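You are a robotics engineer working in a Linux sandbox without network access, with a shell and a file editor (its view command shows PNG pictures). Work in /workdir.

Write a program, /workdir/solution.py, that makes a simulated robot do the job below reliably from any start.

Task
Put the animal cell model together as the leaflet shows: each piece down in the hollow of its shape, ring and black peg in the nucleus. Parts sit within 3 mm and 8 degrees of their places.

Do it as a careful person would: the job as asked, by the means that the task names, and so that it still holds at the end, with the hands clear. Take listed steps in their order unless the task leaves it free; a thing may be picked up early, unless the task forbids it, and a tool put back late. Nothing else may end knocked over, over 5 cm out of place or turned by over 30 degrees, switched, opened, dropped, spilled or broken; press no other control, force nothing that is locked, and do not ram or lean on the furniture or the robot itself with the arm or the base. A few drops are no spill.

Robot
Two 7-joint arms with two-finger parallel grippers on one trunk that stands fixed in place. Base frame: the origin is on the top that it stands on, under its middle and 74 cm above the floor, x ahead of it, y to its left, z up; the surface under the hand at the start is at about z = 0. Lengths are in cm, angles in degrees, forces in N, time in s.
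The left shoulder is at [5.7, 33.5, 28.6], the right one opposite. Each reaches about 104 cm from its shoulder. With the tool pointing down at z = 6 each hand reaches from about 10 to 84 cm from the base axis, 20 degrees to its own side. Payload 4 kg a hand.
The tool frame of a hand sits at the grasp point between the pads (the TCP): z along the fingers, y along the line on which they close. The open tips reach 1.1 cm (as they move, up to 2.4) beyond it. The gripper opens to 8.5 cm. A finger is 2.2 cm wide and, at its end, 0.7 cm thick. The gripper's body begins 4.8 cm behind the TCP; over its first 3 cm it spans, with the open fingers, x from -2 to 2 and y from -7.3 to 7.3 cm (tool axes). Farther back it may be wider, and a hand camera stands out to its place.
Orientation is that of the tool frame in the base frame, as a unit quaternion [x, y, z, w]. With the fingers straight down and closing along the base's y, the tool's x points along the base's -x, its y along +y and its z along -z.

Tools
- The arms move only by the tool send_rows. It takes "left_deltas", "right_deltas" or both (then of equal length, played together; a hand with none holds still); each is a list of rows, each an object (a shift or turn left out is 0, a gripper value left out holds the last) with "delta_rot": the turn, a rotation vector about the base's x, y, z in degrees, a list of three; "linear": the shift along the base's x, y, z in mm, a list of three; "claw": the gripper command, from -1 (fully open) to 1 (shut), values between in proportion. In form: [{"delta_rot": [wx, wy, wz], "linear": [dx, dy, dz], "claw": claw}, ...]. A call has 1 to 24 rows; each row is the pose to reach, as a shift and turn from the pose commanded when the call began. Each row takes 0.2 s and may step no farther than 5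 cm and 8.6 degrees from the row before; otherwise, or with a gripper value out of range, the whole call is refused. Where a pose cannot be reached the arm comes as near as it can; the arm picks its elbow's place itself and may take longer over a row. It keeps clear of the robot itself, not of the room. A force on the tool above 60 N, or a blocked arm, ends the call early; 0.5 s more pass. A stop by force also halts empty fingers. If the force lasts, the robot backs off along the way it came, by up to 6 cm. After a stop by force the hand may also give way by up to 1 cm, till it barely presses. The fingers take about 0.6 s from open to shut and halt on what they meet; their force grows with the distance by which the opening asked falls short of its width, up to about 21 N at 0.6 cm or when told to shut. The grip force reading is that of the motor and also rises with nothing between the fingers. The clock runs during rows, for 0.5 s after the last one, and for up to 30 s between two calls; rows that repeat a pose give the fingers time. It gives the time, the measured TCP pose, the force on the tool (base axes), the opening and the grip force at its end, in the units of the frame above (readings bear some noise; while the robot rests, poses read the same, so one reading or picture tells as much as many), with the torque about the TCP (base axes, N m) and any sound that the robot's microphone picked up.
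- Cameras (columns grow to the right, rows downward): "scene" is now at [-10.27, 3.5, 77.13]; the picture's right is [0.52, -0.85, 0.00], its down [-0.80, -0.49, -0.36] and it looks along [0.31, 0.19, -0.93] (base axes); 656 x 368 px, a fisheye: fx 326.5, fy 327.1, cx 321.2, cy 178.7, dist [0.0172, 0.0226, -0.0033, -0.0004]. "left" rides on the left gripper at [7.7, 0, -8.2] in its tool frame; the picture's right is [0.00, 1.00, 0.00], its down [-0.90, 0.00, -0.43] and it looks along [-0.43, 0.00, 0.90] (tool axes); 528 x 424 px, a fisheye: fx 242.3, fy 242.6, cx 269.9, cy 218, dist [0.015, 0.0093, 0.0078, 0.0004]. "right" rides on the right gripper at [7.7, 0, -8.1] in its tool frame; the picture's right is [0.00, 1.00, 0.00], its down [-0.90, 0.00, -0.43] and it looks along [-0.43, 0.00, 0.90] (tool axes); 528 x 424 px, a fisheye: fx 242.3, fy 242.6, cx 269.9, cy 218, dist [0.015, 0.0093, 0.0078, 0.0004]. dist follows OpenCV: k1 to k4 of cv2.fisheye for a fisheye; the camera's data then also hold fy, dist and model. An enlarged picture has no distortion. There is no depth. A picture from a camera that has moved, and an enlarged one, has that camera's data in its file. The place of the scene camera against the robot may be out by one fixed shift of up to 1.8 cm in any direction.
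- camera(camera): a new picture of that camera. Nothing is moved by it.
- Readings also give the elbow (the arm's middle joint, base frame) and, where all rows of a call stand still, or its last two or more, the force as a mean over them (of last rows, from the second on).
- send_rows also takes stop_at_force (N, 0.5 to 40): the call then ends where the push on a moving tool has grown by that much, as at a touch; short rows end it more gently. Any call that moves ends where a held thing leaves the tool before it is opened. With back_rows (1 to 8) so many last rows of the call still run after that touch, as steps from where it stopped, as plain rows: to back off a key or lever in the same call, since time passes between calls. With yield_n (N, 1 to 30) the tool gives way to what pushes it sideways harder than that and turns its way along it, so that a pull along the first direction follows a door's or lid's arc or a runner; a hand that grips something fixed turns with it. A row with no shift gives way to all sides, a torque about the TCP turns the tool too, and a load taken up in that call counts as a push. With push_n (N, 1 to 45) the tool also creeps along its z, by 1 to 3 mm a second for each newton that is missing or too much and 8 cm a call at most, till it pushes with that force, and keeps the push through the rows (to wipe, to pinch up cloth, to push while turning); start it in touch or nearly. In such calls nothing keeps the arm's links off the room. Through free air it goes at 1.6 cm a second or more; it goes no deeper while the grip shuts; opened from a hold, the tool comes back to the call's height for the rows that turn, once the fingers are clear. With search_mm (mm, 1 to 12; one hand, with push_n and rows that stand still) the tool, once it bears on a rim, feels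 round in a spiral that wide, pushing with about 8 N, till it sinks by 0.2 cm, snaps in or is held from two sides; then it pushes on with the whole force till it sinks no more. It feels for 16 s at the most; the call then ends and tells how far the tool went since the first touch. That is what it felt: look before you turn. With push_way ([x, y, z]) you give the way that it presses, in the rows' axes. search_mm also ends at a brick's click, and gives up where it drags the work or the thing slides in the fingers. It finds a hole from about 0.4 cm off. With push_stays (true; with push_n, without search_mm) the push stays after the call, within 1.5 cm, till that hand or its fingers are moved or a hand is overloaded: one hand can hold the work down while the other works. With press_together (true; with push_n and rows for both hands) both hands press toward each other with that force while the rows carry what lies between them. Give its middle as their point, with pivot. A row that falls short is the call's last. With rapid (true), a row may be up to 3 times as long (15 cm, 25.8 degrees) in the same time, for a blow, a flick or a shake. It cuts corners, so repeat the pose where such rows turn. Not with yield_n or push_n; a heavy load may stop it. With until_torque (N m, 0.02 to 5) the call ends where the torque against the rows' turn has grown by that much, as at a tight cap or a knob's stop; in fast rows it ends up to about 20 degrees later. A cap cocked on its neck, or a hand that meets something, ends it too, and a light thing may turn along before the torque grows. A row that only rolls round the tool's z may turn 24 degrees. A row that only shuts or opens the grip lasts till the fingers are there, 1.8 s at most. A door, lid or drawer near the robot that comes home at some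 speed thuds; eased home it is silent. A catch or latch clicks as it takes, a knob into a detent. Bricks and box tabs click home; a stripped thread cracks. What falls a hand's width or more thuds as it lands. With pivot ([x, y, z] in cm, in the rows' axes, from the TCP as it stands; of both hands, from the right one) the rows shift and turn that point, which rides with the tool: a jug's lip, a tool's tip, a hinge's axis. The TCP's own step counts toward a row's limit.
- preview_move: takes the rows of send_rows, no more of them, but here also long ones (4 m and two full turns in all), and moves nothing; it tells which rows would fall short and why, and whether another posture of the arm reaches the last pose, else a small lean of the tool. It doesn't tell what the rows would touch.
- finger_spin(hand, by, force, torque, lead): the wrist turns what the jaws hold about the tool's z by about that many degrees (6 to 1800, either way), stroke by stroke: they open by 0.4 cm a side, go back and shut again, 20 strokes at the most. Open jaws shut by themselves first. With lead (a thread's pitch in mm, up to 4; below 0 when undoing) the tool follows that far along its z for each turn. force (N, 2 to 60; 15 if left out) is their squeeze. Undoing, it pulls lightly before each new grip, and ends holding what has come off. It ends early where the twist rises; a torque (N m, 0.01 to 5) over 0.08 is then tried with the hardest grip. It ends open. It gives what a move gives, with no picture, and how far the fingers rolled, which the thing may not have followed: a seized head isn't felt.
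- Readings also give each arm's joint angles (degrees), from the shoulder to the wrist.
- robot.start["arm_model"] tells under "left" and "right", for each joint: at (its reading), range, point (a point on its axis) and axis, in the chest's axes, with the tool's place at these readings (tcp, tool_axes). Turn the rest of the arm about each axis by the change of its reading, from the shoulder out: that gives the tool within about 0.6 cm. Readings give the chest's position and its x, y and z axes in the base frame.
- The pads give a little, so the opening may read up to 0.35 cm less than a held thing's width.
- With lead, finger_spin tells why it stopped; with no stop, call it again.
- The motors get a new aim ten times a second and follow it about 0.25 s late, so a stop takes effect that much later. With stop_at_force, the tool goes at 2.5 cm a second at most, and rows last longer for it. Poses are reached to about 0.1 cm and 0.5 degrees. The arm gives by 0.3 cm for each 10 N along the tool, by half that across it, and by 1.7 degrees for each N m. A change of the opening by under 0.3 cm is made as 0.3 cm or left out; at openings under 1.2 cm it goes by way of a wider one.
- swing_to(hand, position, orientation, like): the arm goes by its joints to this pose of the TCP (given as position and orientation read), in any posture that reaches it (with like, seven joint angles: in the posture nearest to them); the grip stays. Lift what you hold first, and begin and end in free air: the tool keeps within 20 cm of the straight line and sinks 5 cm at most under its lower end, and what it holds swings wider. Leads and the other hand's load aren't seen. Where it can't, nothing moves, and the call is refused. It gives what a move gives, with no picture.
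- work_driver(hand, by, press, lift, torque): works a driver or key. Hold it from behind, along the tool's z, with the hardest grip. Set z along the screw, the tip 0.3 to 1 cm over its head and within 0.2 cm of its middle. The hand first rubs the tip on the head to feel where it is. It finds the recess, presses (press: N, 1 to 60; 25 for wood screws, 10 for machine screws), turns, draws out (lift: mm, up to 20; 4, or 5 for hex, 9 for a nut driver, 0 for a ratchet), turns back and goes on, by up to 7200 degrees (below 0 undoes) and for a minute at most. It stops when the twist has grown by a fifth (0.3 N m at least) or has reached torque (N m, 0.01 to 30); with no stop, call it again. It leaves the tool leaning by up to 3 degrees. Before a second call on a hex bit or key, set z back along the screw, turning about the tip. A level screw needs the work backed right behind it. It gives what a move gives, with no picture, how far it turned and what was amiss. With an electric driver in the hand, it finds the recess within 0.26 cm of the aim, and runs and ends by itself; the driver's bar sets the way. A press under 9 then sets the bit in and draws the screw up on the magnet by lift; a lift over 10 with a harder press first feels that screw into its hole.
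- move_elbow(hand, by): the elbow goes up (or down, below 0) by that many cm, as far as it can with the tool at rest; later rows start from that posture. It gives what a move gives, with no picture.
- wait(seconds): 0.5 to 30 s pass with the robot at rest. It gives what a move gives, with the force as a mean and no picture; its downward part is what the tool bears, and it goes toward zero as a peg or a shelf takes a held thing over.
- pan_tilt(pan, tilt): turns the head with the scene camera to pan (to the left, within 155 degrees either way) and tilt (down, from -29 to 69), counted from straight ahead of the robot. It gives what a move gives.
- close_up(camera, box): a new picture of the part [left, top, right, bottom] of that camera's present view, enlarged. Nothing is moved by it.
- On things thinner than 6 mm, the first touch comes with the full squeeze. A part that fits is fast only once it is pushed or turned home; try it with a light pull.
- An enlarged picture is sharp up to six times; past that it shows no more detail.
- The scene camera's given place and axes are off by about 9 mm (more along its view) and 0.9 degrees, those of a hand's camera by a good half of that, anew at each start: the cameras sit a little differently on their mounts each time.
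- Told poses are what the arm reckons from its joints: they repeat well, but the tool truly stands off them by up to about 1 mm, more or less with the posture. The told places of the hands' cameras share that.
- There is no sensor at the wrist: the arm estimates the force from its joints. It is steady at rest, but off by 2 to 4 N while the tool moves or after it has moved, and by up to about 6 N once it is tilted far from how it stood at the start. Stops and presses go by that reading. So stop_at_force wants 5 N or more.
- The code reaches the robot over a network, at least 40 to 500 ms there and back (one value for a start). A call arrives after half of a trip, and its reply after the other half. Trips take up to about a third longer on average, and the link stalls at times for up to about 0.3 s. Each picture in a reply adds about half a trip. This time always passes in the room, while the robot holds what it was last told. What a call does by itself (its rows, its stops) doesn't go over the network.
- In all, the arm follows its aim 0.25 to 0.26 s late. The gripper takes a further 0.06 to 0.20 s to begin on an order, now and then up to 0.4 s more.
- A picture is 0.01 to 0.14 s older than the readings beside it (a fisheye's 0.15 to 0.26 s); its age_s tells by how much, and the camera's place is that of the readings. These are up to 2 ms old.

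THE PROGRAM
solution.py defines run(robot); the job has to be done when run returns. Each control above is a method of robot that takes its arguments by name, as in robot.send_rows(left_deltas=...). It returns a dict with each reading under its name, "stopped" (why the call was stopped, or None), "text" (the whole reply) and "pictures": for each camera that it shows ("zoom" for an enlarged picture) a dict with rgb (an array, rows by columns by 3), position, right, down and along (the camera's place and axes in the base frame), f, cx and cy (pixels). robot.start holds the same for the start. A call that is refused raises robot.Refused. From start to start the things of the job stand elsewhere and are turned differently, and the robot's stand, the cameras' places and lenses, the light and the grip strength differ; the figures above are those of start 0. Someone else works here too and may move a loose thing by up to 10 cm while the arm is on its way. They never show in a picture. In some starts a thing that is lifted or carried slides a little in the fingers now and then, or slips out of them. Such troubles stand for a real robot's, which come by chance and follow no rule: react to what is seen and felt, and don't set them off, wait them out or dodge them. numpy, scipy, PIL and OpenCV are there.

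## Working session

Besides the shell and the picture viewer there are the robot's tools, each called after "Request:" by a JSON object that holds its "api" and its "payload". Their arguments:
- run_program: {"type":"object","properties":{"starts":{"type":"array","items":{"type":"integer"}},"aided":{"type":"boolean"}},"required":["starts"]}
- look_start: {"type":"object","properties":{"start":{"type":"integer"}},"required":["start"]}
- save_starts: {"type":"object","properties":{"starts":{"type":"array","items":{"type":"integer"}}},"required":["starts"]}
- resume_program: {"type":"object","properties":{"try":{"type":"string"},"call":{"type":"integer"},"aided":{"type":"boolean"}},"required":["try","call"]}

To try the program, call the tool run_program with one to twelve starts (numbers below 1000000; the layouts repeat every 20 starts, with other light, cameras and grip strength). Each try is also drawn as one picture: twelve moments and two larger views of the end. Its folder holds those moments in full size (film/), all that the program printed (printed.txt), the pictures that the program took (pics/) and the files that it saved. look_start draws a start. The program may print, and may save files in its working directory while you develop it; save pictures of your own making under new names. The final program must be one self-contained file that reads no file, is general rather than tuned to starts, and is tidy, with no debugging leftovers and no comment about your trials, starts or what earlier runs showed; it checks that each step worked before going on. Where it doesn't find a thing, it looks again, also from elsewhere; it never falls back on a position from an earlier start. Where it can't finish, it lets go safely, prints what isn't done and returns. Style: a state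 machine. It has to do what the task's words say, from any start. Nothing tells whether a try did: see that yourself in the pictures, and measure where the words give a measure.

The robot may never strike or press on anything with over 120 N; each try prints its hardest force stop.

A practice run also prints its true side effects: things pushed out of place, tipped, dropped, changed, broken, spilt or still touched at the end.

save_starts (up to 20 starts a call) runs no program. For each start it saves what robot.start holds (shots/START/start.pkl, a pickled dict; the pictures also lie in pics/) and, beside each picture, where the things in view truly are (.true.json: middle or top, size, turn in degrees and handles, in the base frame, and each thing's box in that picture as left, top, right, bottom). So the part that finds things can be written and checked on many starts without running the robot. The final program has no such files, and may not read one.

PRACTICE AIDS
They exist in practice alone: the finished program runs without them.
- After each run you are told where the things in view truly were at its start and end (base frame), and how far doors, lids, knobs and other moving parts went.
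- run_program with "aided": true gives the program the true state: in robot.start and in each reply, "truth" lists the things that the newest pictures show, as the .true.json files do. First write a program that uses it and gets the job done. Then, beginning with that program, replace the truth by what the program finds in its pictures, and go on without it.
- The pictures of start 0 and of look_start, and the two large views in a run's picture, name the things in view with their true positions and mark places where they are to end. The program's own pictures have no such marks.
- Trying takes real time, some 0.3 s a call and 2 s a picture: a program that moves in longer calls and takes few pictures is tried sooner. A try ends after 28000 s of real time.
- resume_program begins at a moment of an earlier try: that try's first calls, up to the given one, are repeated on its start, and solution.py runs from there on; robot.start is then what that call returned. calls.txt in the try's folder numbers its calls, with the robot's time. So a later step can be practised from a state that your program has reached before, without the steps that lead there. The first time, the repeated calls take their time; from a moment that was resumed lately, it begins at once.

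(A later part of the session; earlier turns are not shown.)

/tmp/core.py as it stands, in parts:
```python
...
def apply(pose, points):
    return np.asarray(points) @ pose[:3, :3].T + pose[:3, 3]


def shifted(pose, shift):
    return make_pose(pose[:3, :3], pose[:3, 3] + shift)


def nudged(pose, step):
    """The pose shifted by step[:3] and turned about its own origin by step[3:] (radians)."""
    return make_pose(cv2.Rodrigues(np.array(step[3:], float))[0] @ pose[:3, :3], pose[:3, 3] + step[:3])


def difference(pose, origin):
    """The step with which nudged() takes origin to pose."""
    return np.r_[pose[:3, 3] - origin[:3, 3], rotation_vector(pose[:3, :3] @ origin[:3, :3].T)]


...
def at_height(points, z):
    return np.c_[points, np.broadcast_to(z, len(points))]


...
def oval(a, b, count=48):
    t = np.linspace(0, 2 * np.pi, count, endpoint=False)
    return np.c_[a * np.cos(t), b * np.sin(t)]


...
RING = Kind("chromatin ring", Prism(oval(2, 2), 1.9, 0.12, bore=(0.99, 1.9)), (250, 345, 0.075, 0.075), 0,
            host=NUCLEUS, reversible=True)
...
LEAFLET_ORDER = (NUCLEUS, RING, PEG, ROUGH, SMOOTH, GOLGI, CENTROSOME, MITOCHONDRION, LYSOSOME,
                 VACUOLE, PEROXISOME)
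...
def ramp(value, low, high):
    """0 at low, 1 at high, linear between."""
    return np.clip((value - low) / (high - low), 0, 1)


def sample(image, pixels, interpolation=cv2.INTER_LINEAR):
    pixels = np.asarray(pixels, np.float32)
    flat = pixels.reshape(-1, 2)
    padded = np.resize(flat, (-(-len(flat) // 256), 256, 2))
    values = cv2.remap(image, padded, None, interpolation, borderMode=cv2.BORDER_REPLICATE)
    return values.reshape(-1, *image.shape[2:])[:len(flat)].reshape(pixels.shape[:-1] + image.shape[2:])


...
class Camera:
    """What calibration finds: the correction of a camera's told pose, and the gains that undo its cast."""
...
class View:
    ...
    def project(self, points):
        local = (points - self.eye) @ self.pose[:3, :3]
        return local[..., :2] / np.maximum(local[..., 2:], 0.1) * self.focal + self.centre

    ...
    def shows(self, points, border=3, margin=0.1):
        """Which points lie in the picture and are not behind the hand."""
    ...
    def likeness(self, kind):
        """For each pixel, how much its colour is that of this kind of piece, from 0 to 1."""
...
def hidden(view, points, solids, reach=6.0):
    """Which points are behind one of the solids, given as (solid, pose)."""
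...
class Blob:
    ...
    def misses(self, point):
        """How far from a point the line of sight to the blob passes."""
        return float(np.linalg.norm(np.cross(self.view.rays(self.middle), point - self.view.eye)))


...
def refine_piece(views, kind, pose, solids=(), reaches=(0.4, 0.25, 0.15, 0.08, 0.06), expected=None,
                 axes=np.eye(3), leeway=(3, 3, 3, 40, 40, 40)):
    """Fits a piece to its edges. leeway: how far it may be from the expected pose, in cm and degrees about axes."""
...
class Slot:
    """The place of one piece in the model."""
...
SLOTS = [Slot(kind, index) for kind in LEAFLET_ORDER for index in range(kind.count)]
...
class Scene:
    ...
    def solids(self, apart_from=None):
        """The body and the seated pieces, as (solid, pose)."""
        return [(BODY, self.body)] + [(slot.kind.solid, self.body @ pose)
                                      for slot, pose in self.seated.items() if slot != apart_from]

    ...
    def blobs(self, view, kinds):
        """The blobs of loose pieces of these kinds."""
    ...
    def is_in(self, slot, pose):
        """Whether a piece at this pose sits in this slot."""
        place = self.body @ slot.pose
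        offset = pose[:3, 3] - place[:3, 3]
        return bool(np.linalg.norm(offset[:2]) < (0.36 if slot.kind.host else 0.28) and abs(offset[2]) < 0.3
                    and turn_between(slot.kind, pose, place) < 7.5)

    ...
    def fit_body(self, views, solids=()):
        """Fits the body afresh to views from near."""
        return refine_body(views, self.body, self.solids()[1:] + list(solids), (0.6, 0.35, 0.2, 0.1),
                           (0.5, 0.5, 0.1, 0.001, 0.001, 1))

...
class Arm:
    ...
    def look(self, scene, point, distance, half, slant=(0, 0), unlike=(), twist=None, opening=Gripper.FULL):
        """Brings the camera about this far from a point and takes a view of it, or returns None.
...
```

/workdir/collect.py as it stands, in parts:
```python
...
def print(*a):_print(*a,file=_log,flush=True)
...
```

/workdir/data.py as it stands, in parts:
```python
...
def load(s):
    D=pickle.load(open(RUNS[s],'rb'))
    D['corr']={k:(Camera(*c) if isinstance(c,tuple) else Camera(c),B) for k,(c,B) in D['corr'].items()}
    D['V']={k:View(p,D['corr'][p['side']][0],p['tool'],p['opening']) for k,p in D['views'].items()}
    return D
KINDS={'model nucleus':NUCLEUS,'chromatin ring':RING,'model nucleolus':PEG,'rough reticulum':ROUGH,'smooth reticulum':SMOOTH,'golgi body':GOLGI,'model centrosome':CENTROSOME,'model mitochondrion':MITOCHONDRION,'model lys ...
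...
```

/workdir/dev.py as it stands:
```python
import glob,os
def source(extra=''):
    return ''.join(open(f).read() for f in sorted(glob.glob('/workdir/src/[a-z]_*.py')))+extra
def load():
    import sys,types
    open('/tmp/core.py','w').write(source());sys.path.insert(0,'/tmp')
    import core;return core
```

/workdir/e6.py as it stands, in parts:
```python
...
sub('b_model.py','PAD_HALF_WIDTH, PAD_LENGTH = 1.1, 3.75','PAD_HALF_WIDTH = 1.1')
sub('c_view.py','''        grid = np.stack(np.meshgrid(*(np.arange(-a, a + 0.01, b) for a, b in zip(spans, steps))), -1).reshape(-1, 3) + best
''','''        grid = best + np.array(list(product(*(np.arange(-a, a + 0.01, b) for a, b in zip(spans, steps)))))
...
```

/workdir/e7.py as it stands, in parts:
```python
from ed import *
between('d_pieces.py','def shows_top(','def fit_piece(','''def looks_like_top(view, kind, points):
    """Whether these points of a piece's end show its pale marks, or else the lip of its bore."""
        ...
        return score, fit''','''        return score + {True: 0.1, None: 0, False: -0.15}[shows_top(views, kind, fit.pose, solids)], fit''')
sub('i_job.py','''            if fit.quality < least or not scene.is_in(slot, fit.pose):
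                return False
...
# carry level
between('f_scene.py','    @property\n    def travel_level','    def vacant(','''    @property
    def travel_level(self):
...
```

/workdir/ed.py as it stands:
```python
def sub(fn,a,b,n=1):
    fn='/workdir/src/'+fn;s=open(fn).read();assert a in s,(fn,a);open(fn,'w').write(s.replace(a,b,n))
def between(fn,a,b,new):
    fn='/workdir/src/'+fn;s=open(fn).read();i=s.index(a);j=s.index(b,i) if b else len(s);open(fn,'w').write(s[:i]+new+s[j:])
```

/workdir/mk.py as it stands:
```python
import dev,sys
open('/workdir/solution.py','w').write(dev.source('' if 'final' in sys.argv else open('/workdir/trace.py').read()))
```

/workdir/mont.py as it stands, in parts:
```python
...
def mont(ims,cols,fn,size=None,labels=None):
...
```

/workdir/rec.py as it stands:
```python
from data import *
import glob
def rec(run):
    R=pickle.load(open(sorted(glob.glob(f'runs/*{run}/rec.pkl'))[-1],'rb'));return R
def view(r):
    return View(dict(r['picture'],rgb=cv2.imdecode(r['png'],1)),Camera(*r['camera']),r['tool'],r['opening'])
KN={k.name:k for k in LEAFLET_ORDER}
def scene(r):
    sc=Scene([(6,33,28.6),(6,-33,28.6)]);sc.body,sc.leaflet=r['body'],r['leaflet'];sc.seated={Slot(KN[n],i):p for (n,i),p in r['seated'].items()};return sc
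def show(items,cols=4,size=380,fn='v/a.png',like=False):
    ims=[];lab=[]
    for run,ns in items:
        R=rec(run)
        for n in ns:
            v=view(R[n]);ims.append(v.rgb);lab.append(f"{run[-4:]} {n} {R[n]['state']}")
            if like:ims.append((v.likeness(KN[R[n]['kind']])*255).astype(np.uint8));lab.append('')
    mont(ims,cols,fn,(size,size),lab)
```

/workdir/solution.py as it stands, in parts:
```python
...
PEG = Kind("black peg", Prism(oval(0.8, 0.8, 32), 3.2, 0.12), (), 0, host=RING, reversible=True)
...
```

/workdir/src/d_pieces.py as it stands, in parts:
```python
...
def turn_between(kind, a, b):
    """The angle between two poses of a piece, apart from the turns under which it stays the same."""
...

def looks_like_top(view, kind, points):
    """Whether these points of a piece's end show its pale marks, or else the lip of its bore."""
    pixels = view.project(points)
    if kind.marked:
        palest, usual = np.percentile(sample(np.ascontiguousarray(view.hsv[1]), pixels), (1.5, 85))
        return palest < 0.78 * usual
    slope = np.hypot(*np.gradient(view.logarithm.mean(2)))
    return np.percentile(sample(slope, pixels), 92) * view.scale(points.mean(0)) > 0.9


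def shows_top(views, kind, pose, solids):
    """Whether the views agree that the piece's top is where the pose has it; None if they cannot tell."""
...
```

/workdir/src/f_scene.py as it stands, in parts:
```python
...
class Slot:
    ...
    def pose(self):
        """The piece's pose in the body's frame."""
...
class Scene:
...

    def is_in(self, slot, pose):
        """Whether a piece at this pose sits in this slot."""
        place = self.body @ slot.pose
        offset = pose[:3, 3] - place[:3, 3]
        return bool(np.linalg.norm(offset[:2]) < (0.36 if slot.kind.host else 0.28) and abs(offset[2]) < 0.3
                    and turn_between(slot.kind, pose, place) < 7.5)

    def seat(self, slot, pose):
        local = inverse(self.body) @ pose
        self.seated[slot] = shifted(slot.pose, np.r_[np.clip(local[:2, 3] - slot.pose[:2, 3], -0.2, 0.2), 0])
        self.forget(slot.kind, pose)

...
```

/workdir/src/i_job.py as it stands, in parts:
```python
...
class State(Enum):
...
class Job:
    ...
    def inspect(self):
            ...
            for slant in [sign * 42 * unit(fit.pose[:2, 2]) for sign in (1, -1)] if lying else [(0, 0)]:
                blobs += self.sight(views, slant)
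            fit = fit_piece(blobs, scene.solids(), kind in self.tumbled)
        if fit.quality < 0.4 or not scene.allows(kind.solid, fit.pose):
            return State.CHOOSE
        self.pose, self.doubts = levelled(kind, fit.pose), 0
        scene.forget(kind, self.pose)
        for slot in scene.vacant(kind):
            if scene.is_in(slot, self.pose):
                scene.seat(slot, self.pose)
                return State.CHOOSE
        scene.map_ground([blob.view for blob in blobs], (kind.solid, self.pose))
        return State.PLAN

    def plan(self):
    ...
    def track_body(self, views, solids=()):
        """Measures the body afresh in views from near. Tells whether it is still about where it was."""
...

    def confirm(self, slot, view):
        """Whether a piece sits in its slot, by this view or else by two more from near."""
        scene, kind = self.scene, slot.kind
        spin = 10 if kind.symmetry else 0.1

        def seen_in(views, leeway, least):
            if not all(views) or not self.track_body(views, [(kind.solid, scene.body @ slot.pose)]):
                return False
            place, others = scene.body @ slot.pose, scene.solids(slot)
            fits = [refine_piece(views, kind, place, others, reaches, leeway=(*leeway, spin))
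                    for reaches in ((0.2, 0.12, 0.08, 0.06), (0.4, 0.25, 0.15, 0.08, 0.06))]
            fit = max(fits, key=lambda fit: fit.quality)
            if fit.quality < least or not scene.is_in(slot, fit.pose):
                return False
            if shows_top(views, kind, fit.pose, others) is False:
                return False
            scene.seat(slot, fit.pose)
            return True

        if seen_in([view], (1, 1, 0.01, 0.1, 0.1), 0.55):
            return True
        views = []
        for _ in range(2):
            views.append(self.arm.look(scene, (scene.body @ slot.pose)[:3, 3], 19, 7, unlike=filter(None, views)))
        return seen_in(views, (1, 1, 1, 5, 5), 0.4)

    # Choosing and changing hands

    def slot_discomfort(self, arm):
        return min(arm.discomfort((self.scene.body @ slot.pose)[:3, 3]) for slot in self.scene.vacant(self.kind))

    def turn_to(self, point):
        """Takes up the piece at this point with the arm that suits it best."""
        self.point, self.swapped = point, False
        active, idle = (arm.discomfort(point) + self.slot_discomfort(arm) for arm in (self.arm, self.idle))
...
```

```bash
cd /workdir && cat data.py | head -30; cat > t18.py <<'EOF'
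from rec import *
import re,sys
from multiprocessing import Pool
def work(folder):
    out=[]
    R=pickle.load(open(folder+'/rec.pkl','rb'))
    seen=set()
    for l in open(folder+'/log.txt'):
        m=re.match(r'    refit \[(\d+), (\d+)\] (\w+)',l)
        if not m or m.groups() in seen:continue
        seen.add(m.groups())
        a,b=int(m.group(1)),int(m.group(2));kind=[k for k in LEAFLET_ORDER if k.name.startswith(m.group(3))][0]
        views=[view(R[a]),view(R[b])];sc=scene(R[b])
        slot=min([s for s in SLOTS if s.kind is kind],key=lambda s:np.linalg.norm((sc.body@s.pose)[:3,3]-R[b]['point']))
        f=sc.fit_body(views,[(kind.solid,sc.body@slot.pose)])
        if f.quality>0.5 and f.count>=20:sc.body=f.pose
        place,others=sc.body@slot.pose,sc.solids(slot);spin=10 if kind.symmetry else .1
        def best(place,lee):return max((refine_piece(views,kind,place,others,r,leeway=(*lee,spin)) for r in ((0.2,0.12,0.08,0.06),(0.4,0.25,0.15,0.08,0.06))),key=lambda f:f.quality)
        flat,free=best(place,(1,1,.01,.1,.1)),best(place,(1,1,1,5,5))
        low=shifted(place,(0,0,-.7));fl2,fr2=best(low,(1,1,.01,.1,.1)),best(low,(1,1,1,5,5))
        ti=nudged(place,np.r_[0,0,-.3,np.radians(14),0,0]);fl3,fr3=best(ti,(1,1,.01,.1,.1)),best(ti,(1,1,1,5,5))
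        d=difference(free.pose,place)
        out.append(f"{folder[-3:]} {R[b]['state'][:3]} {kind.name[:6]:6} flat {flat.quality:.2f} {int(sc.is_in(slot,flat.pose))} free {free.quality:.2f} {int(sc.is_in(slot,free.pose))} z{d[2]:.2f} t{np.degrees(np.linalg.norm(d[3:5])):.1f} | low {fl2.quality:.2f} {fr2.quality:.2f} | tilt {fl3.quality:.2f} {fr3.quality:.2f}")
    return out
with Pool(8) as p:
    for o in p.map(work,sorted(glob.glob('runs/013*'))):
        for l in o:print(l)
EOF
nproc; python3 t18.py > v/t18.txt; wc -l v/t18.txt; head -70 v/t18.txt
```

```text
import dev;dev.load();from core import *
import pickle,glob,time;from mont import *
RUNS={int(f.split('start')[1].split('/')[0]):f for f in sorted(glob.glob('runs/00[678]*/data.pkl'))}
def load(s):
    D=pickle.load(open(RUNS[s],'rb'))
    D['corr']={k:(Camera(*c) if isinstance(c,tuple) else Camera(c),B) for k,(c,B) in D['corr'].items()}
    D['V']={k:View(p,D['corr'][p['side']][0],p['tool'],p['opening']) for k,p in D['views'].items()}
    return D
KINDS={'model nucleus':NUCLEUS,'chromatin ring':RING,'model nucleolus':PEG,'rough reticulum':ROUGH,'smooth reticulum':SMOOTH,'golgi body':GOLGI,'model centrosome':CENTROSOME,'model mitochondrion':MITOCHONDRION,'model lysosome':LYSOSOME,'model vacuole':VACUOLE,'model peroxisome':PEROXISOME}
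def true_pose(t):
    k=KINDS[t['name']];o=k.solid.outline.points
    if k is SMOOTH:
        q=o@turn(Z_AXIS,20)[:2,:2].T;c=(q.max(0)+q.min(0))/2
        return flat_pose(*t['centre'],t['yaw'])@flat_pose(-c[0],-c[1],0,20)
    return flat_pose(*t['centre'],t['yaw'])@make_pose(position=np.r_[-(o.max(0)+o.min(0))/2,0])
def pairs(D):
    for k,p in D['views'].items():
        if 'target' in p and k.endswith('_0'):
            yield k[:-2],p['target'],[D['V'][j] for j in D['V'] if j.startswith(k[:-1])],p['side']
2
81 v/t18.txt
200 rev chroma flat 0.67 1 free 0.67 1 z0.03 t1.1 | low 0.27 0.68 | tilt 0.39 0.60
200 rev black  flat 0.45 1 free 0.47 1 z0.02 t1.5 | low 0.40 0.47 | tilt 0.30 0.45
200 rev centro flat 0.68 1 free 0.69 1 z-0.01 t1.1 | low 0.43 0.56 | tilt 0.35 0.60
200 rev mitoch flat 0.58 1 free 0.58 1 z-0.00 t3.9 | low 0.40 0.59 | tilt 0.39 0.46
200 rev golgi  flat 0.76 1 free 0.78 1 z0.00 t1.2 | low 0.42 0.78 | tilt 0.45 0.74
200 rev mitoch flat 0.58 1 free 0.70 1 z-0.03 t0.4 | low 0.35 0.71 | tilt 0.45 0.59
201 rev black  flat 0.50 1 free 0.54 1 z-0.06 t1.9 | low 0.40 0.56 | tilt 0.28 0.43
201 rev mitoch flat 0.71 1 free 0.70 1 z0.01 t0.6 | low 0.36 0.71 | tilt 0.49 0.65
201 rev golgi  flat 0.74 1 free 0.77 1 z0.02 t2.1 | low 0.42 0.77 | tilt 0.42 0.59
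201 rev mitoch flat 0.54 1 free 0.61 1 z0.00 t1.3 | low 0.31 0.62 | tilt 0.40 0.61
201 rev peroxi flat 0.82 1 free 0.82 1 z0.03 t0.2 | low 0.43 0.82 | tilt 0.39 0.66
203 rev black  flat 0.43 1 free 0.57 1 z0.07 t4.0 | low 0.37 0.57 | tilt 0.31 0.43
203 rev centro flat 0.74 1 free 0.65 1 z-0.03 t5.6 | low 0.51 0.65 | tilt 0.44 0.63
203 rev mitoch flat 0.67 1 free 0.70 1 z-0.01 t0.7 | low 0.39 0.70 | tilt 0.40 0.61
205 rev nucleu flat 0.63 1 free 0.77 1 z0.12 t0.2 | low 0.26 0.77 | tilt 0.31 0.62
205 rev black  flat 0.42 1 free 0.49 1 z-0.01 t2.3 | low 0.41 0.46 | tilt 0.28 0.42
205 rev mitoch flat 0.66 1 free 0.60 1 z-0.01 t3.2 | low 0.33 0.60 | tilt 0.37 0.54
205 rev mitoch flat 0.67 1 free 0.65 1 z0.07 t0.4 | low 0.45 0.64 | tilt 0.42 0.64
206 rev centro flat 0.43 1 free 0.55 1 z0.08 t2.6 | low 0.40 0.58 | tilt 0.42 0.54
206 rev mitoch flat 0.54 1 free 0.71 1 z0.15 t1.9 | low 0.39 0.71 | tilt 0.40 0.66
206 rev mitoch flat 0.50 1 free 0.56 1 z0.13 t3.4 | low 0.38 0.55 | tilt 0.32 0.41
206 rev mitoch flat 0.54 1 free 0.62 1 z0.16 t0.7 | low 0.38 0.63 | tilt 0.40 0.44
206 rev mitoch flat 0.44 1 free 0.65 1 z0.15 t3.2 | low 0.40 0.64 | tilt 0.35 0.64
206 rev mitoch flat 0.57 1 free 0.59 1 z0.10 t2.8 | low 0.36 0.58 | tilt 0.33 0.44
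206 rev mitoch flat 0.58 1 free 0.65 1 z0.11 t0.7 | low 0.44 0.66 | tilt 0.29 0.46
206 rev mitoch flat 0.43 1 free 0.68 1 z0.12 t3.7 | low 0.42 0.68 | tilt 0.34 0.66
206 rev mitoch flat 0.54 1 free 0.56 1 z0.14 t3.1 | low 0.37 0.60 | tilt 0.34 0.42
208 che centro flat 0.51 1 free 0.65 1 z-0.02 t3.7 | low 0.42 0.65 | tilt 0.43 0.57
208 rev black  flat 0.44 1 free 0.52 1 z-0.01 t4.6 | low 0.34 0.51 | tilt 0.39 0.45
208 rev centro flat 0.63 1 free 0.68 1 z0.03 t3.9 | low 0.37 0.68 | tilt 0.44 0.67
208 rev mitoch flat 0.63 1 free 0.65 1 z0.01 t3.8 | low 0.37 0.64 | tilt 0.41 0.58
208 rev mitoch flat 0.64 1 free 0.64 1 z-0.02 t1.4 | low 0.38 0.65 | tilt 0.43 0.65
208 rev peroxi flat 0.69 1 free 0.80 1 z-0.10 t1.2 | low 0.38 0.79 | tilt 0.46 0.66
209 che black  flat 0.38 1 free 0.55 1 z-0.10 t3.0 | low 0.39 0.55 | tilt 0.40 0.44
209 che mitoch flat 0.49 1 free 0.55 1 z0.10 t4.2 | low 0.41 0.53 | tilt 0.38 0.52
209 rev nucleu flat 0.51 1 free 0.63 1 z0.12 t3.4 | low 0.27 0.63 | tilt 0.35 0.57
209 rev chroma flat 0.68 1 free 0.73 1 z0.06 t0.4 | low 0.29 0.73 | tilt 0.35 0.71
209 rev black  flat 0.35 1 free 0.40 1 z0.07 t1.7 | low 0.40 0.39 | tilt 0.32 0.43
209 rev centro flat 0.60 1 free 0.68 1 z0.02 t3.8 | low 0.41 0.65 | tilt 0.37 0.62
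209 rev mitoch flat 0.44 1 free 0.61 1 z0.00 t2.9 | low 0.40 0.60 | tilt 0.34 0.44
209 rev mitoch flat 0.54 1 free 0.63 1 z0.00 t1.2 | low 0.36 0.62 | tilt 0.43 0.50
209 rev mitoch flat 0.45 1 free 0.51 1 z0.10 t4.2 | low 0.41 0.54 | tilt 0.42 0.55
209 rev chroma flat 0.56 1 free 0.58 0 z0.38 t2.6 | low 0.26 0.59 | tilt 0.33 0.55
209 rev rough  flat 0.65 1 free 0.61 1 z0.22 t5.4 | low 0.37 0.61 | tilt 0.31 0.68
209 rev centro flat 0.67 1 free 0.66 1 z0.00 t2.4 | low 0.38 0.67 | tilt 0.45 0.64
209 rev mitoch flat 0.46 1 free 0.57 0 z-0.03 t8.3 | low 0.30 0.56 | tilt 0.40 0.56
209 rev black  flat 0.44 1 free 0.59 1 z0.03 t3.8 | low 0.36 0.58 | tilt 0.30 0.48
209 rev mitoch flat 0.45 1 free 0.57 1 z0.09 t3.9 | low 0.45 0.57 | tilt 0.37 0.53
209 rev rough  flat 0.73 1 free 0.73 1 z0.02 t0.2 | low 0.34 0.74 | tilt 0.38 0.74
209 rev centro flat 0.49 1 free 0.57 1 z0.22 t5.6 | low 0.31 0.63 | tilt 0.39 0.44
209 rev black  flat 0.40 1 free 0.46 1 z0.09 t3.2 | low 0.33 0.46 | tilt 0.27 0.41
209 rev chroma flat 0.66 1 free 0.74 1 z0.08 t0.3 | low 0.29 0.74 | tilt 0.37 0.65
209 rev mitoch flat 0.59 1 free 0.73 1 z-0.07 t2.8 | low 0.41 0.70 | tilt 0.30 0.58
209 rev mitoch flat 0.47 1 free 0.56 1 z-0.00 t3.1 | low 0.38 0.55 | tilt 0.28 0.52
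211 che centro flat 0.66 1 free 0.69 1 z0.05 t0.6 | low 0.42 0.66 | tilt 0.50 0.59
211 rev centro flat 0.62 1 free 0.65 1 z0.04 t2.3 | low 0.50 0.67 | tilt 0.52 0.56
211 rev mitoch flat 0.73 1 free 0.73 1 z0.05 t0.7 | low 0.36 0.72 | tilt 0.35 0.54
211 rev golgi  flat 0.60 1 free 0.61 1 z-0.04 t1.4 | low 0.39 0.61 | tilt 0.40 0.58
211 rev mitoch flat 0.60 1 free 0.65 1 z0.05 t0.8 | low 0.36 0.65 | tilt 0.34 0.59
211 rev golgi  flat 0.69 1 free 0.73 1 z0.06 t1.0 | low 0.41 0.73 | tilt 0.42 0.59
211 rev mitoch flat 0.55 1 free 0.66 1 z0.06 t2.1 | low 0.32 0.66 | tilt 0.32 0.59
213 rev chroma flat 0.54 1 free 0.63 1 z0.16 t1.7 | low 0.25 0.65 | tilt 0.36 0.59
213 rev black  flat 0.40 1 free 0.47 1 z0.08 t0.9 | low 0.36 0.57 | tilt 0.36 0.45
213 rev centro flat 0.72 1 free 0.67 1 z-0.05 t5.1 | low 0.44 0.69 | tilt 0.45 0.62
213 rev mitoch flat 0.57 1 free 0.61 1 z0.08 t5.2 | low 0.43 0.59 | tilt 0.38 0.54
216 rev chroma flat 0.65 1 free 0.67 1 z-0.02 t1.3 | low 0.24 0.67 | tilt 0.39 0.61
216 rev black  flat 0.52 1 free 0.53 1 z-0.02 t1.0 | low 0.37 0.55 | tilt 0.32 0.48
216 rev mitoch flat 0.60 1 free 0.63 1 z-0.07 t0.4 | low 0.38 0.64 | tilt 0.30 0.47
216 rev golgi  flat 0.74 1 free 0.77 1 z0.03 t0.5 | low 0.42 0.77 | tilt 0.51 0.72
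216 rev mitoch flat 0.52 1 free 0.72 1 z0.04 t2.4 | low 0.34 0.72 | tilt 0.44 0.67
```

```bash
cd /workdir && cat > t19.py <<'EOF'
from rec import *
import re,sys
from multiprocessing import Pool
def work(folder):
    out=[]
    R=pickle.load(open(folder+'/rec.pkl','rb'))
    for r in R:
        if r['state']=='check':
            v=view(r);sc=scene(r);kind=KN[r['kind']]
            own=min([s for s in SLOTS if s.kind is kind],key=lambda s:np.linalg.norm((sc.body@s.pose)[:3,3]-r['point']))
            sc.seated[own]=own.pose
            for slot in SLOTS:
                place=sc.body@slot.pose
                if slot.kind.host and Slot(slot.kind.host,0) not in sc.seated:continue
                if v.shows(apply(place,slot.kind.solid.surface)).mean()<.9:continue
                kind=slot.kind;others=sc.solids(slot);spin=10 if kind.symmetry else .1
                f=max((refine_piece([v],kind,place,others,rr,leeway=(1,1,.01,.1,.1,spin)) for rr in ((0.2,0.12,0.08,0.06),(0.4,0.25,0.15,0.08,0.06))),key=lambda f:f.quality)
                pts=apply(place,at_height(kind.solid.outline.points*1.0-0.3*kind.solid.outline.normals,kind.solid.height/2))
                pts=pts[v.shows(pts)&~hidden(v,pts,others)]
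                like=sample(v.likeness(kind),v.project(pts)).mean() if len(pts) else -1
                out.append((kind.name,slot in sc.seated,f.quality,sc.is_in(slot,f.pose),like))
    return out
with Pool(2) as p:O=sum(p.map(work,sorted(glob.glob('runs/013*'))),[])
for k in LEAFLET_ORDER:
    for st in (True,False):
        q=np.array([o[2:] for o in O if o[0]==k.name and o[1]==st],float)
        if len(q):print(k.name[:8],st,len(q),np.percentile(q[:,0],(0,10,50,90,100)).round(2),'in',q[:,1].mean().round(2),'like',np.percentile(q[:,2],(0,10,50,90,100)).round(2))
EOF
python3 t19.py
```

```text
nucleus True 53 [0.32 0.41 0.71 0.8  0.84] in 0.98 like [0.41 0.68 0.9  1.   1.  ]
nucleus False 2 [0.12 0.13 0.19 0.25 0.26] in 0.5 like [0. 0. 0. 0. 0.]
chromati True 52 [0.26 0.36 0.58 0.74 0.76] in 1.0 like [0.48 0.78 1.   1.   1.  ]
chromati False 10 [0.34 0.35 0.38 0.41 0.42] in 0.9 like [0.   0.   0.   0.04 0.08]
black pe True 46 [0.35 0.38 0.55 0.68 0.77] in 1.0 like [0.   0.07 0.7  1.   1.  ]
black pe False 10 [0.29 0.29 0.31 0.34 0.34] in 0.8 like [0.   0.   0.05 0.12 0.2 ]
rough re True 22 [0.36 0.41 0.49 0.59 0.69] in 1.0 like [0.51 0.64 0.8  0.95 0.99]
rough re False 5 [0.24 0.24 0.26 0.28 0.3 ] in 0.6 like [0. 0. 0. 0. 0.]
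smooth r True 28 [0.34 0.42 0.49 0.81 0.9 ] in 0.96 like [0.64 0.73 1.   1.   1.  ]
smooth r False 1 [0.46 0.46 0.46 0.46 0.46] in 0.0 like [0. 0. 0. 0. 0.]
golgi bo True 31 [0.36 0.43 0.63 0.8  0.81] in 0.94 like [0.5  0.75 0.94 0.99 1.  ]
golgi bo False 1 [0.36 0.36 0.36 0.36 0.36] in 0.0 like [0. 0. 0. 0. 0.]
centroso True 37 [0.34 0.38 0.54 0.74 0.82] in 1.0 like [0.32 0.38 0.51 0.71 0.85]
centroso False 7 [0.23 0.24 0.32 0.46 0.54] in 0.43 like [0.01 0.02 0.06 0.09 0.13]
mitochon True 91 [0.31 0.4  0.6  0.72 0.84] in 1.0 like [0.67 0.88 1.   1.   1.  ]
mitochon False 16 [0.26 0.31 0.44 0.56 0.63] in 0.38 like [0.01 0.01 0.08 0.19 0.37]
lysosome True 68 [0.34 0.41 0.75 0.89 0.93] in 1.0 like [0.3  0.51 0.74 1.   1.  ]
lysosome False 27 [0.21 0.32 0.61 0.72 0.76] in 0.41 like [0. 0. 0. 0. 0.]
vacuole True 28 [0.39 0.45 0.67 0.88 0.94] in 1.0 like [0.7  0.92 1.   1.   1.  ]
vacuole False 28 [0.24 0.27 0.6  0.75 0.77] in 0.39 like [0.  0.  0.  0.  0.3]
peroxiso True 21 [0.45 0.52 0.76 0.83 0.84] in 1.0 like [0.66 0.76 0.94 1.   1.  ]
peroxiso False 23 [0.2  0.27 0.48 0.77 0.79] in 0.48 like [0. 0. 0. 0. 0.]
```

```bash
cd /workdir && cat > t19.py <<'EOF'
from rec import *
import re,sys
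from multiprocessing import Pool
def share(view,kind,pose,solids):
    solid=kind.solid
    points=apply(pose,np.vstack([at_height(solid.outline.middles-inset*solid.outline.normals,solid.height/2-down) for inset,down in ((0.5,0),(0.3,0),(0.1,0.4),(0.1,0.8))]))
    points=points[view.shows(points)&~hidden(view,points,solids)]
    return sample(view.likeness(kind),view.project(points)).mean() if len(points) else -1
def work(folder):
    out=[]
    R=pickle.load(open(folder+'/rec.pkl','rb'))
    for n,r in enumerate(R):
        if r['state'] in('check','review'):
            v=view(r);sc=scene(r);kind=KN[r['kind']]
            if v.middle_scale<12:continue
            if r['state']=='check':
                own=min([s for s in SLOTS if s.kind is kind],key=lambda s:np.linalg.norm((sc.body@s.pose)[:3,3]-r['point']))
                sc.seated[own]=own.pose
            for slot in SLOTS:
                place=sc.body@slot.pose
                if slot.kind.host and Slot(slot.kind.host,0) not in sc.seated:continue
                if v.shows(apply(place,slot.kind.solid.surface)).mean()<.9:continue
                kind=slot.kind;others=sc.solids(slot)
                out.append((kind.name,slot in sc.seated,share(v,kind,place,others),folder[-3:],n,r['state'],np.linalg.norm(place[:3,3]-r['point'])<1))
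    return out
with Pool(2) as p:O=sum(p.map(work,sorted(glob.glob('runs/013*'))),[])
for k in LEAFLET_ORDER:
    for st in (True,False):
        o=sorted([o for o in O if o[0]==k.name and o[1]==st],key=lambda o:o[2] if st else -o[2])
        q=np.array([x[2] for x in o],float)
        if len(q):print(k.name[:8],st,len(q),np.percentile(q,(0,10,50,90,100)).round(2),[(x[3],x[4],x[5][0],int(x[6]),round(float(x[2]),2)) for x in o[:3]])
EOF
python3 t19.py
```

```text
nucleus True 97 [0.46 0.69 0.89 0.97 1.  ] [('209', 158, 'r', 0, 0.46), ('209', 135, 'r', 1, 0.47), ('209', 40, 'c', 0, 0.5)]
nucleus False 10 [0. 0. 0. 0. 0.] [('206', 202, 'r', 0, 0.0), ('206', 207, 'r', 0, 0.0), ('206', 285, 'r', 0, 0.0)]
chromati True 98 [0.14 0.85 1.   1.   1.  ] [('213', 123, 'r', 1, 0.14), ('213', 125, 'r', 1, 0.21), ('213', 121, 'r', 0, 0.24)]
chromati False 10 [0.   0.   0.   0.02 0.05] [('208', 26, 'c', 0, 0.05), ('200', 26, 'c', 0, 0.02), ('201', 27, 'c', 0, 0.0)]
black pe True 100 [0.25 0.56 0.99 1.   1.  ] [('218', 57, 'c', 0, 0.25), ('209', 208, 'r', 0, 0.26), ('209', 146, 'r', 0, 0.28)]
black pe False 10 [0.03 0.03 0.05 0.1  0.13] [('217', 33, 'c', 1, 0.13), ('218', 32, 'c', 1, 0.1), ('205', 33, 'c', 1, 0.09)]
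rough re True 61 [0.59 0.72 0.82 0.88 0.9 ] [('213', 126, 'r', 0, 0.59), ('209', 158, 'r', 0, 0.61), ('213', 123, 'r', 0, 0.61)]
rough re False 5 [0. 0. 0. 0. 0.] [('201', 46, 'c', 0, 0.0), ('201', 52, 'c', 0, 0.0), ('209', 32, 'c', 0, 0.0)]
smooth r True 52 [0.79 0.86 0.97 1.   1.  ] [('216', 149, 'r', 0, 0.79), ('209', 97, 'c', 0, 0.83), ('209', 170, 'r', 0, 0.84)]
smooth r False 1 [0. 0. 0. 0. 0.] [('209', 39, 'c', 0, 0.0)]
golgi bo True 94 [0.62 0.67 0.82 0.89 0.95] [('211', 181, 'r', 0, 0.62), ('211', 256, 'r', 0, 0.62), ('205', 184, 'r', 0, 0.63)]
golgi bo False 1 [0. 0. 0. 0. 0.] [('200', 32, 'c', 0, 0.0)]
centroso True 102 [0.47 0.61 0.73 0.82 0.87] [('211', 252, 'r', 0, 0.47), ('211', 125, 'c', 1, 0.51), ('211', 174, 'r', 1, 0.55)]
centroso False 7 [0.03 0.04 0.06 0.1  0.12] [('213', 26, 'c', 0, 0.12), ('208', 26, 'c', 0, 0.08), ('208', 32, 'c', 0, 0.08)]
mitochon True 227 [0.46 0.85 0.9  0.93 0.95] [('211', 176, 'r', 1, 0.46), ('201', 134, 'r', 0, 0.56), ('211', 251, 'r', 0, 0.61)]
mitochon False 12 [0.02 0.05 0.09 0.11 0.31] [('211', 125, 'c', 0, 0.31), ('208', 57, 'c', 0, 0.11), ('213', 56, 'c', 0, 0.11)]
lysosome True 156 [0.64 0.81 0.94 1.   1.  ] [('213', 130, 'r', 0, 0.64), ('203', 94, 'c', 1, 0.64), ('206', 286, 'r', 0, 0.68)]
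lysosome False 22 [0. 0. 0. 0. 0.] [('200', 56, 'c', 0, 0.0), ('201', 58, 'c', 0, 0.0), ('201', 92, 'c', 0, 0.0)]
vacuole True 85 [0.84 0.91 0.99 1.   1.  ] [('209', 193, 'c', 0, 0.84), ('218', 131, 'r', 0, 0.87), ('209', 200, 'r', 0, 0.88)]
vacuole False 21 [0.   0.   0.   0.   0.26] [('211', 125, 'c', 0, 0.26), ('200', 74, 'c', 0, 0.0), ('201', 98, 'c', 0, 0.0)]
peroxiso True 66 [0.89 0.93 0.98 1.   1.  ] [('206', 375, 'r', 0, 0.89), ('218', 125, 'c', 1, 0.89), ('218', 133, 'r', 0, 0.91)]
peroxiso False 19 [0. 0. 0. 0. 0.] [('200', 56, 'c', 0, 0.0), ('200', 100, 'c', 0, 0.0), ('201', 74, 'c', 0, 0.0)]
```

```bash
cd /workdir && python3 -c "
from rec import *
R=rec('013_start213')
ims=[]
for n in (33,121,123,125):
    v=view(R[n]);ims+=[v.rgb]
for n in (33,121,123,125):
    v=view(R[n]);ims+=[(v.likeness(RING)*255).astype(np.uint8)]
    sc=scene(R[n]);p=apply(sc.body@Slot(RING,0).pose,at_height(oval(1.5,1.5,8),.95));print(n,R[n]['side'],R[n]['state'],v.gains.round(2),sample(v.smooth,v.project(p)).round().tolist()[:4],sample(v.rgb,v.project(p)).round().tolist()[:2])
mont(ims,4,'v/a.png',(300,300),['']*8)"
```

```text
33 right inspect [1.1  1.   0.91] [[249.0, 227.0, 179.0], [252.0, 229.0, 182.0], [251.0, 228.0, 182.0], [251.0, 228.0, 182.0]] [[227, 227, 199], [231, 231, 202]]
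121 right review [1.1  1.   0.91] [[259.0, 239.0, 242.0], [259.0, 244.0, 246.0], [258.0, 233.0, 237.0], [259.0, 236.0, 240.0]] [[245, 238, 253], [250, 244, 255]]
123 right review [1.1  1.   0.91] [[213.0, 188.0, 187.0], [258.0, 251.0, 251.0], [258.0, 241.0, 243.0], [256.0, 253.0, 253.0]] [[213, 206, 225], [255, 251, 254]]
125 right review [1.1  1.   0.91] [[258.0, 233.0, 237.0], [258.0, 238.0, 241.0], [257.0, 226.0, 232.0], [259.0, 236.0, 239.0]] [[241, 233, 255], [244, 238, 255]]
```

View /workdir/v/a.png

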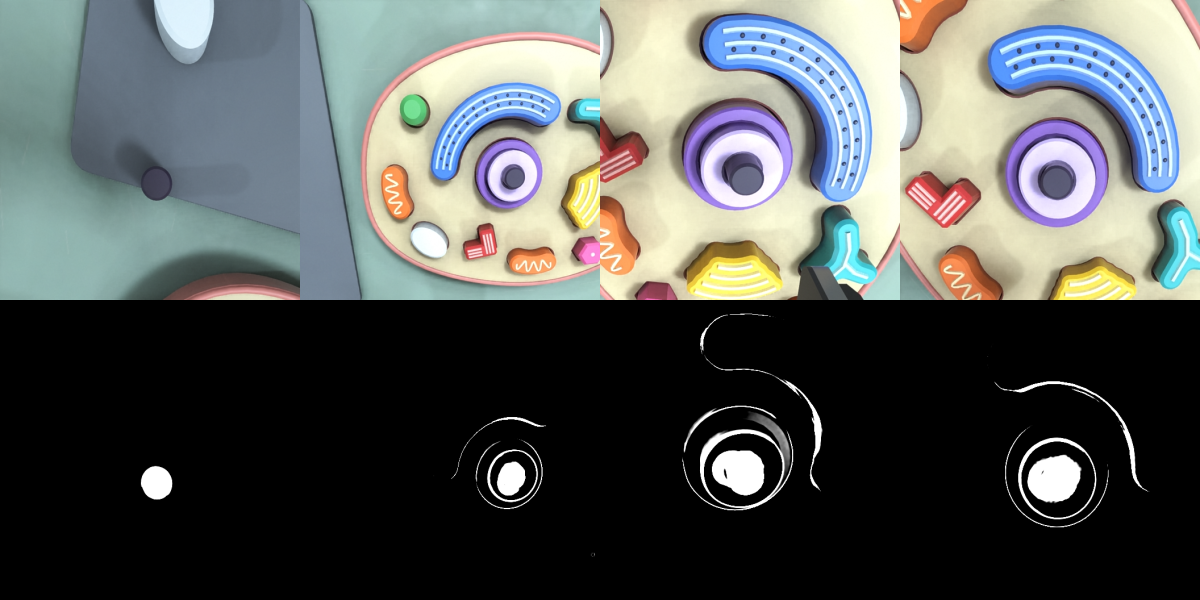

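```bash
cd /workdir && cat > t20.py <<'EOF'
from rec import *
import re,sys
from multiprocessing import Pool
class View2(View):
    @cached_property
    def smooth(self):
        image = cv2.GaussianBlur(self.rgb.astype(np.float32), (0, 0), 1.0)
        even = image * self.gains
        return even + (even.max(2, keepdims=True) - even) * ramp(image, 246, 253)
def work(folder):
    out=[]
    R=pickle.load(open(folder+'/rec.pkl','rb'))
    for n,r in enumerate(R):
        if r['state'] not in('survey','inspect','seek') or n>110:continue
        v=view(r)
        if (v.rgb.max(2)>246).mean()<.0005:continue
        sc=scene(r);v2=View2(v.picture,Camera(*r['camera']),v.tool,v.opening)
        T=[(KINDS[t['name']],np.array(t['centre'])) for t in r['truth'] if t.get('name') in KINDS]
        res=[]
        for w in (v,v2):
            bl=sc.blobs(w,sc.loose_kinds);d={}
            for b in bl:
                m=[i for i,(k,c) in enumerate(T) if k is b.kind and b.misses(c)<2.5]
                key=(b.kind.name[:6],m[0] if m else -1)
                d[key]=max(d.get(key,0),b.weight)
            res.append(d)
        for key in set(res[0])|set(res[1]):
            a,b=res[0].get(key,0),res[1].get(key,0)
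            out.append((folder[-3:],n,key,round(float(a),2),round(float(b),2)))
    return out
with Pool(2) as p:O=sum(p.map(work,sorted(glob.glob('runs/013*'))),[])
print(len(O))
for o in O:
    if abs(o[3]-o[4])>.12:print(o)
print('weak true ring/vacuole',[o for o in O if o[2][0] in('chroma','vacuol') and o[2][1]>=0 and o[4]<.3][:40])
EOF
time python3 t20.py
```

```text
1067
('211', 17, ('vacuol', -1), 0.26, 0.01)
('213', 15, ('chroma', 12), 0.53, 0.98)
('217', 8, ('vacuol', -1), 0.57, 0.1)
weak true ring/vacuole [('200', 19, ('chroma', 12), 0.25, 0.25), ('203', 18, ('chroma', 12), 0.2, 0.2), ('203', 20, ('chroma', 12), 0.08, 0.08), ('203', 77, ('vacuol', 10), 0.14, 0.14), ('205', 23, ('chroma', 12), 0.25, 0.25), ('205', 34, ('vacuol', 10), 0.2, 0.2), ('205', 35, ('vacuol', 10), 0.24, 0.24), ('205', 45, ('vacuol', 10), 0.1, 0.1), ('205', 56, ('vacuol', 10), 0.2, 0.2), ('208', 20, ('chroma', 12), 0.28, 0.28), ('211', 18, ('chroma', 12), 0.21, 0.21), ('213', 33, ('vacuol', 10), 0.23, 0.23), ('213', 34, ('vacuol', 10), 0.24, 0.24), ('216', 20, ('vacuol', 10), 0.24, 0.24), ('216', 22, ('chroma', 12), 0.2, 0.2), ('217', 40, ('vacuol', 10), 0.29, 0.29)]
real	0m38.677s
user	1m14.066s
sys	0m0.370s
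```

```bash
cd /workdir && cat ed.py && cat > e8.py <<'EOF'
from ed import *
sub('c_view.py','''        image = cv2.GaussianBlur(self.rgb.astype(np.float32), (0, 0), 1.0)
        return image * (1 + (self.gains - 1) * ramp(image.min(2, keepdims=True), 255, 225))
''','''        """The picture without its cast. A channel that has run over counts as the brightest one."""
        image = cv2.GaussianBlur(self.rgb.astype(np.float32), (0, 0), 1.0)
        even = image * self.gains
        return even + (even.max(2, keepdims=True) - even) * ramp(image, 246, 253)
''')
sub('d_pieces.py','''def looks_like_top(view, kind, points):''','''def shows_colour(view, kind, pose, solids):
    """Whether the top of a piece at this pose has the piece's colour in the view."""
    outline, top = kind.solid.outline, kind.solid.height / 2
    points = apply(pose, np.vstack([at_height(outline.middles - inset * outline.normals, top - down)
                                    for inset, down in ((0.5, 0), (0.3, 0), (0.1, 0.4), (0.1, 0.8))]))
    points = points[view.shows(points) & ~hidden(view, points, solids)]
    return len(points) > 0 and sample(view.likeness(kind), view.project(points)).mean() > (0.12 if kind.host else 0.33)


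def looks_like_top(view, kind, points):''')
between('i_job.py','    def confirm(self, slot, view):','    # Choosing and changing hands','''    def confirm(self, slot, view=None):
        """Whether a piece sits in its slot, by this view or else by two or three more from near."""
        scene, kind = self.scene, slot.kind
        spin = 10 if kind.symmetry else 0.1

        def seen_in(views, leeway, least):
            if not all(views) or not self.track_body(views, [(kind.solid, scene.body @ slot.pose)]):
                return False
            place, others = scene.body @ slot.pose, scene.solids(slot)
            fits = [refine_piece(views, kind, place, others, reaches, leeway=(*leeway, spin))
                    for reaches in ((0.2, 0.12, 0.08, 0.06), (0.4, 0.25, 0.15, 0.08, 0.06))]
            fit = max(fits, key=lambda fit: fit.quality)
            if fit.quality < least or not scene.is_in(slot, fit.pose):
                return False
            coloured = any(shows_colour(view, kind, fit.pose, others) for view in views)
            if not coloured or shows_top(views, kind, fit.pose, others) is False:
                return False
            scene.seat(slot, fit.pose)
            return True

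        if seen_in([view], (1, 1, 0.01, 0.1, 0.1), 0.55):
            return True
        views = []
        for _ in range(3):
            views.append(self.arm.look(scene, (scene.body @ slot.pose)[:3, 3], 19, 7, unlike=filter(None, views)))
            if len(views) > 1 and seen_in(views, (1, 1, 1, 5, 5), 0.38):
                return True
        return False

''')
sub('i_job.py','''            if scene.is_in(slot, self.pose):
                scene.seat(slot, self.pose)
                return State.CHOOSE
''','''            if scene.is_in(slot, self.pose):
                scene.seat(slot, self.pose)
                return State.CHOOSE
            if scene.is_in(slot, self.pose, slack=1.6) and self.confirm(slot):
                return State.CHOOSE
''')
sub('f_scene.py','''    def is_in(self, slot, pose):''','''    def is_in(self, slot, pose, slack=1.0):''')
sub('f_scene.py','''        offset = pose[:3, 3] - place[:3, 3]
''','''        offset = (pose[:3, 3] - place[:3, 3]) / slack
''')
sub('f_scene.py','''turn_between(slot.kind, pose, place) < 7.5)''','''turn_between(slot.kind, pose, place) < 7.5 * slack)''')
EOF
python3 e8.py && sed -n '/def confirm/,/# Choosing and ch/p' src/i_job.py | tail -12; awk 'length>120' src/*.py; python3 t19.py | cut -c1-150
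```

```text
def sub(fn,a,b,n=1):
    fn='/workdir/src/'+fn;s=open(fn).read();assert a in s,(fn,a);open(fn,'w').write(s.replace(a,b,n))
def between(fn,a,b,new):
    fn='/workdir/src/'+fn;s=open(fn).read();i=s.index(a);j=s.index(b,i) if b else len(s);open(fn,'w').write(s[:i]+new+s[j:])
            return True

        if seen_in([view], (1, 1, 0.01, 0.1, 0.1), 0.55):
            return True
        views = []
        for _ in range(3):
            views.append(self.arm.look(scene, (scene.body @ slot.pose)[:3, 3], 19, 7, unlike=filter(None, views)))
            if len(views) > 1 and seen_in(views, (1, 1, 1, 5, 5), 0.38):
                return True
        return False

    # Choosing and changing hands
nucleus True 97 [0.46 0.69 0.89 0.97 1.  ] [('209', 158, 'r', 0, 0.46), ('209', 135, 'r', 1, 0.47), ('209', 40, 'c', 0, 0.5)]
nucleus False 10 [0. 0. 0. 0. 0.] [('206', 202, 'r', 0, 0.0), ('206', 207, 'r', 0, 0.0), ('206', 285, 'r', 0, 0.0)]
chromati True 98 [0.62 0.94 1.   1.   1.  ] [('209', 135, 'r', 0, 0.62), ('213', 123, 'r', 1, 0.65), ('209', 40, 'c', 1, 0.71)]
chromati False 10 [0.   0.   0.   0.02 0.05] [('208', 26, 'c', 0, 0.05), ('200', 26, 'c', 0, 0.02), ('201', 27, 'c', 0, 0.0)]
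black pe True 100 [0.25 0.56 0.99 1.   1.  ] [('218', 57, 'c', 0, 0.25), ('209', 208, 'r', 0, 0.26), ('209', 146, 'r', 0, 0.28)]
black pe False 10 [0.03 0.03 0.05 0.1  0.13] [('217', 33, 'c', 1, 0.13), ('218', 32, 'c', 1, 0.1), ('205', 33, 'c', 1, 0.09)]
rough re True 61 [0.59 0.72 0.82 0.88 0.9 ] [('213', 126, 'r', 0, 0.59), ('209', 158, 'r', 0, 0.61), ('213', 123, 'r', 0, 0.61)]
rough re False 5 [0. 0. 0. 0. 0.] [('201', 46, 'c', 0, 0.0), ('201', 52, 'c', 0, 0.0), ('209', 32, 'c', 0, 0.0)]
smooth r True 52 [0.79 0.86 0.97 1.   1.  ] [('216', 149, 'r', 0, 0.79), ('209', 97, 'c', 0, 0.83), ('209', 170, 'r', 0, 0.84)]
smooth r False 1 [0. 0. 0. 0. 0.] [('209', 39, 'c', 0, 0.0)]
golgi bo True 94 [0.62 0.67 0.82 0.89 0.95] [('211', 181, 'r', 0, 0.62), ('211', 256, 'r', 0, 0.62), ('205', 184, 'r', 0, 0.63)]
golgi bo False 1 [0. 0. 0. 0. 0.] [('200', 32, 'c', 0, 0.0)]
centroso True 102 [0.47 0.61 0.73 0.82 0.87] [('211', 252, 'r', 0, 0.47), ('211', 125, 'c', 1, 0.51), ('211', 174, 'r', 1, 0.55)]
centroso False 7 [0.03 0.04 0.06 0.1  0.12] [('213', 26, 'c', 0, 0.12), ('208', 26, 'c', 0, 0.08), ('208', 32, 'c', 0, 0.08)]
mitochon True 227 [0.46 0.85 0.9  0.93 0.95] [('211', 176, 'r', 1, 0.46), ('201', 134, 'r', 0, 0.56), ('211', 251, 'r', 0, 0.61)]
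mitochon False 12 [0.02 0.05 0.09 0.11 0.31] [('211', 125, 'c', 0, 0.31), ('208', 57, 'c', 0, 0.11), ('213', 56, 'c', 0, 0.11)]
lysosome True 156 [0.64 0.81 0.94 1.   1.  ] [('213', 130, 'r', 0, 0.64), ('203', 94, 'c', 1, 0.64), ('206', 286, 'r', 0, 0.68)]
lysosome False 22 [0. 0. 0. 0. 0.] [('200', 56, 'c', 0, 0.0), ('201', 58, 'c', 0, 0.0), ('201', 92, 'c', 0, 0.0)]
vacuole True 85 [0.84 0.91 0.99 1.   1.  ] [('209', 193, 'c', 0, 0.84), ('218', 131, 'r', 0, 0.87), ('209', 200, 'r', 0, 0.88)]
vacuole False 21 [0.   0.   0.   0.   0.26] [('211', 125, 'c', 0, 0.26), ('200', 74, 'c', 0, 0.0), ('201', 98, 'c', 0, 0.0)]
peroxiso True 66 [0.89 0.93 0.98 1.   1.  ] [('206', 375, 'r', 0, 0.89), ('218', 125, 'c', 1, 0.89), ('218', 133, 'r', 0, 0.91)]
peroxiso False 19 [0. 0. 0. 0. 0.] [('200', 56, 'c', 0, 0.0), ('200', 100, 'c', 0, 0.0), ('201', 74, 'c', 0, 0.0)]
```

```bash
cd /workdir && python3 -c "
from ed import *
sub('d_pieces.py','(0.12 if kind.host else 0.33)','(0.18 if kind is PEG else 0.33)')
sub('d_pieces.py','''    return len(points) > 0 and sample(view.likeness(kind), view.project(points)).mean() > (0.18 if kind is PEG else 0.33)
''','''    least = 0.18 if kind is PEG else 0.33
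    return len(points) > 0 and sample(view.likeness(kind), view.project(points)).mean() > least
''')" && python3 t17.py | tail -8; python3 mk.py && python3 -m pyflakes solution.py 2>/dev/null | head; python3 -c "import solution" && rm -rf src_014 && cp -r src src_014; df -h /workdir | tail -1
```

```text
211 302 90 90 [None, 0.22, 0.2, 2.59]
211 308 [] 180 [0.18, 0.08, 0.07, 0.08]
211 314 90 90 [None, 2.83, 2.05, 0.18]
211 320 180 180 [0.09, 0.09, 0.08, 0.18]
213 21 0 0 [2.11, 2.52]
216 21 0 0 [2.59, 2.44]
217 22 0 0 [2.33, 2.11]
218 21 0 0 [2.07, 3.05]
/dev/vda        252G  3.2G   78G   4% /
```

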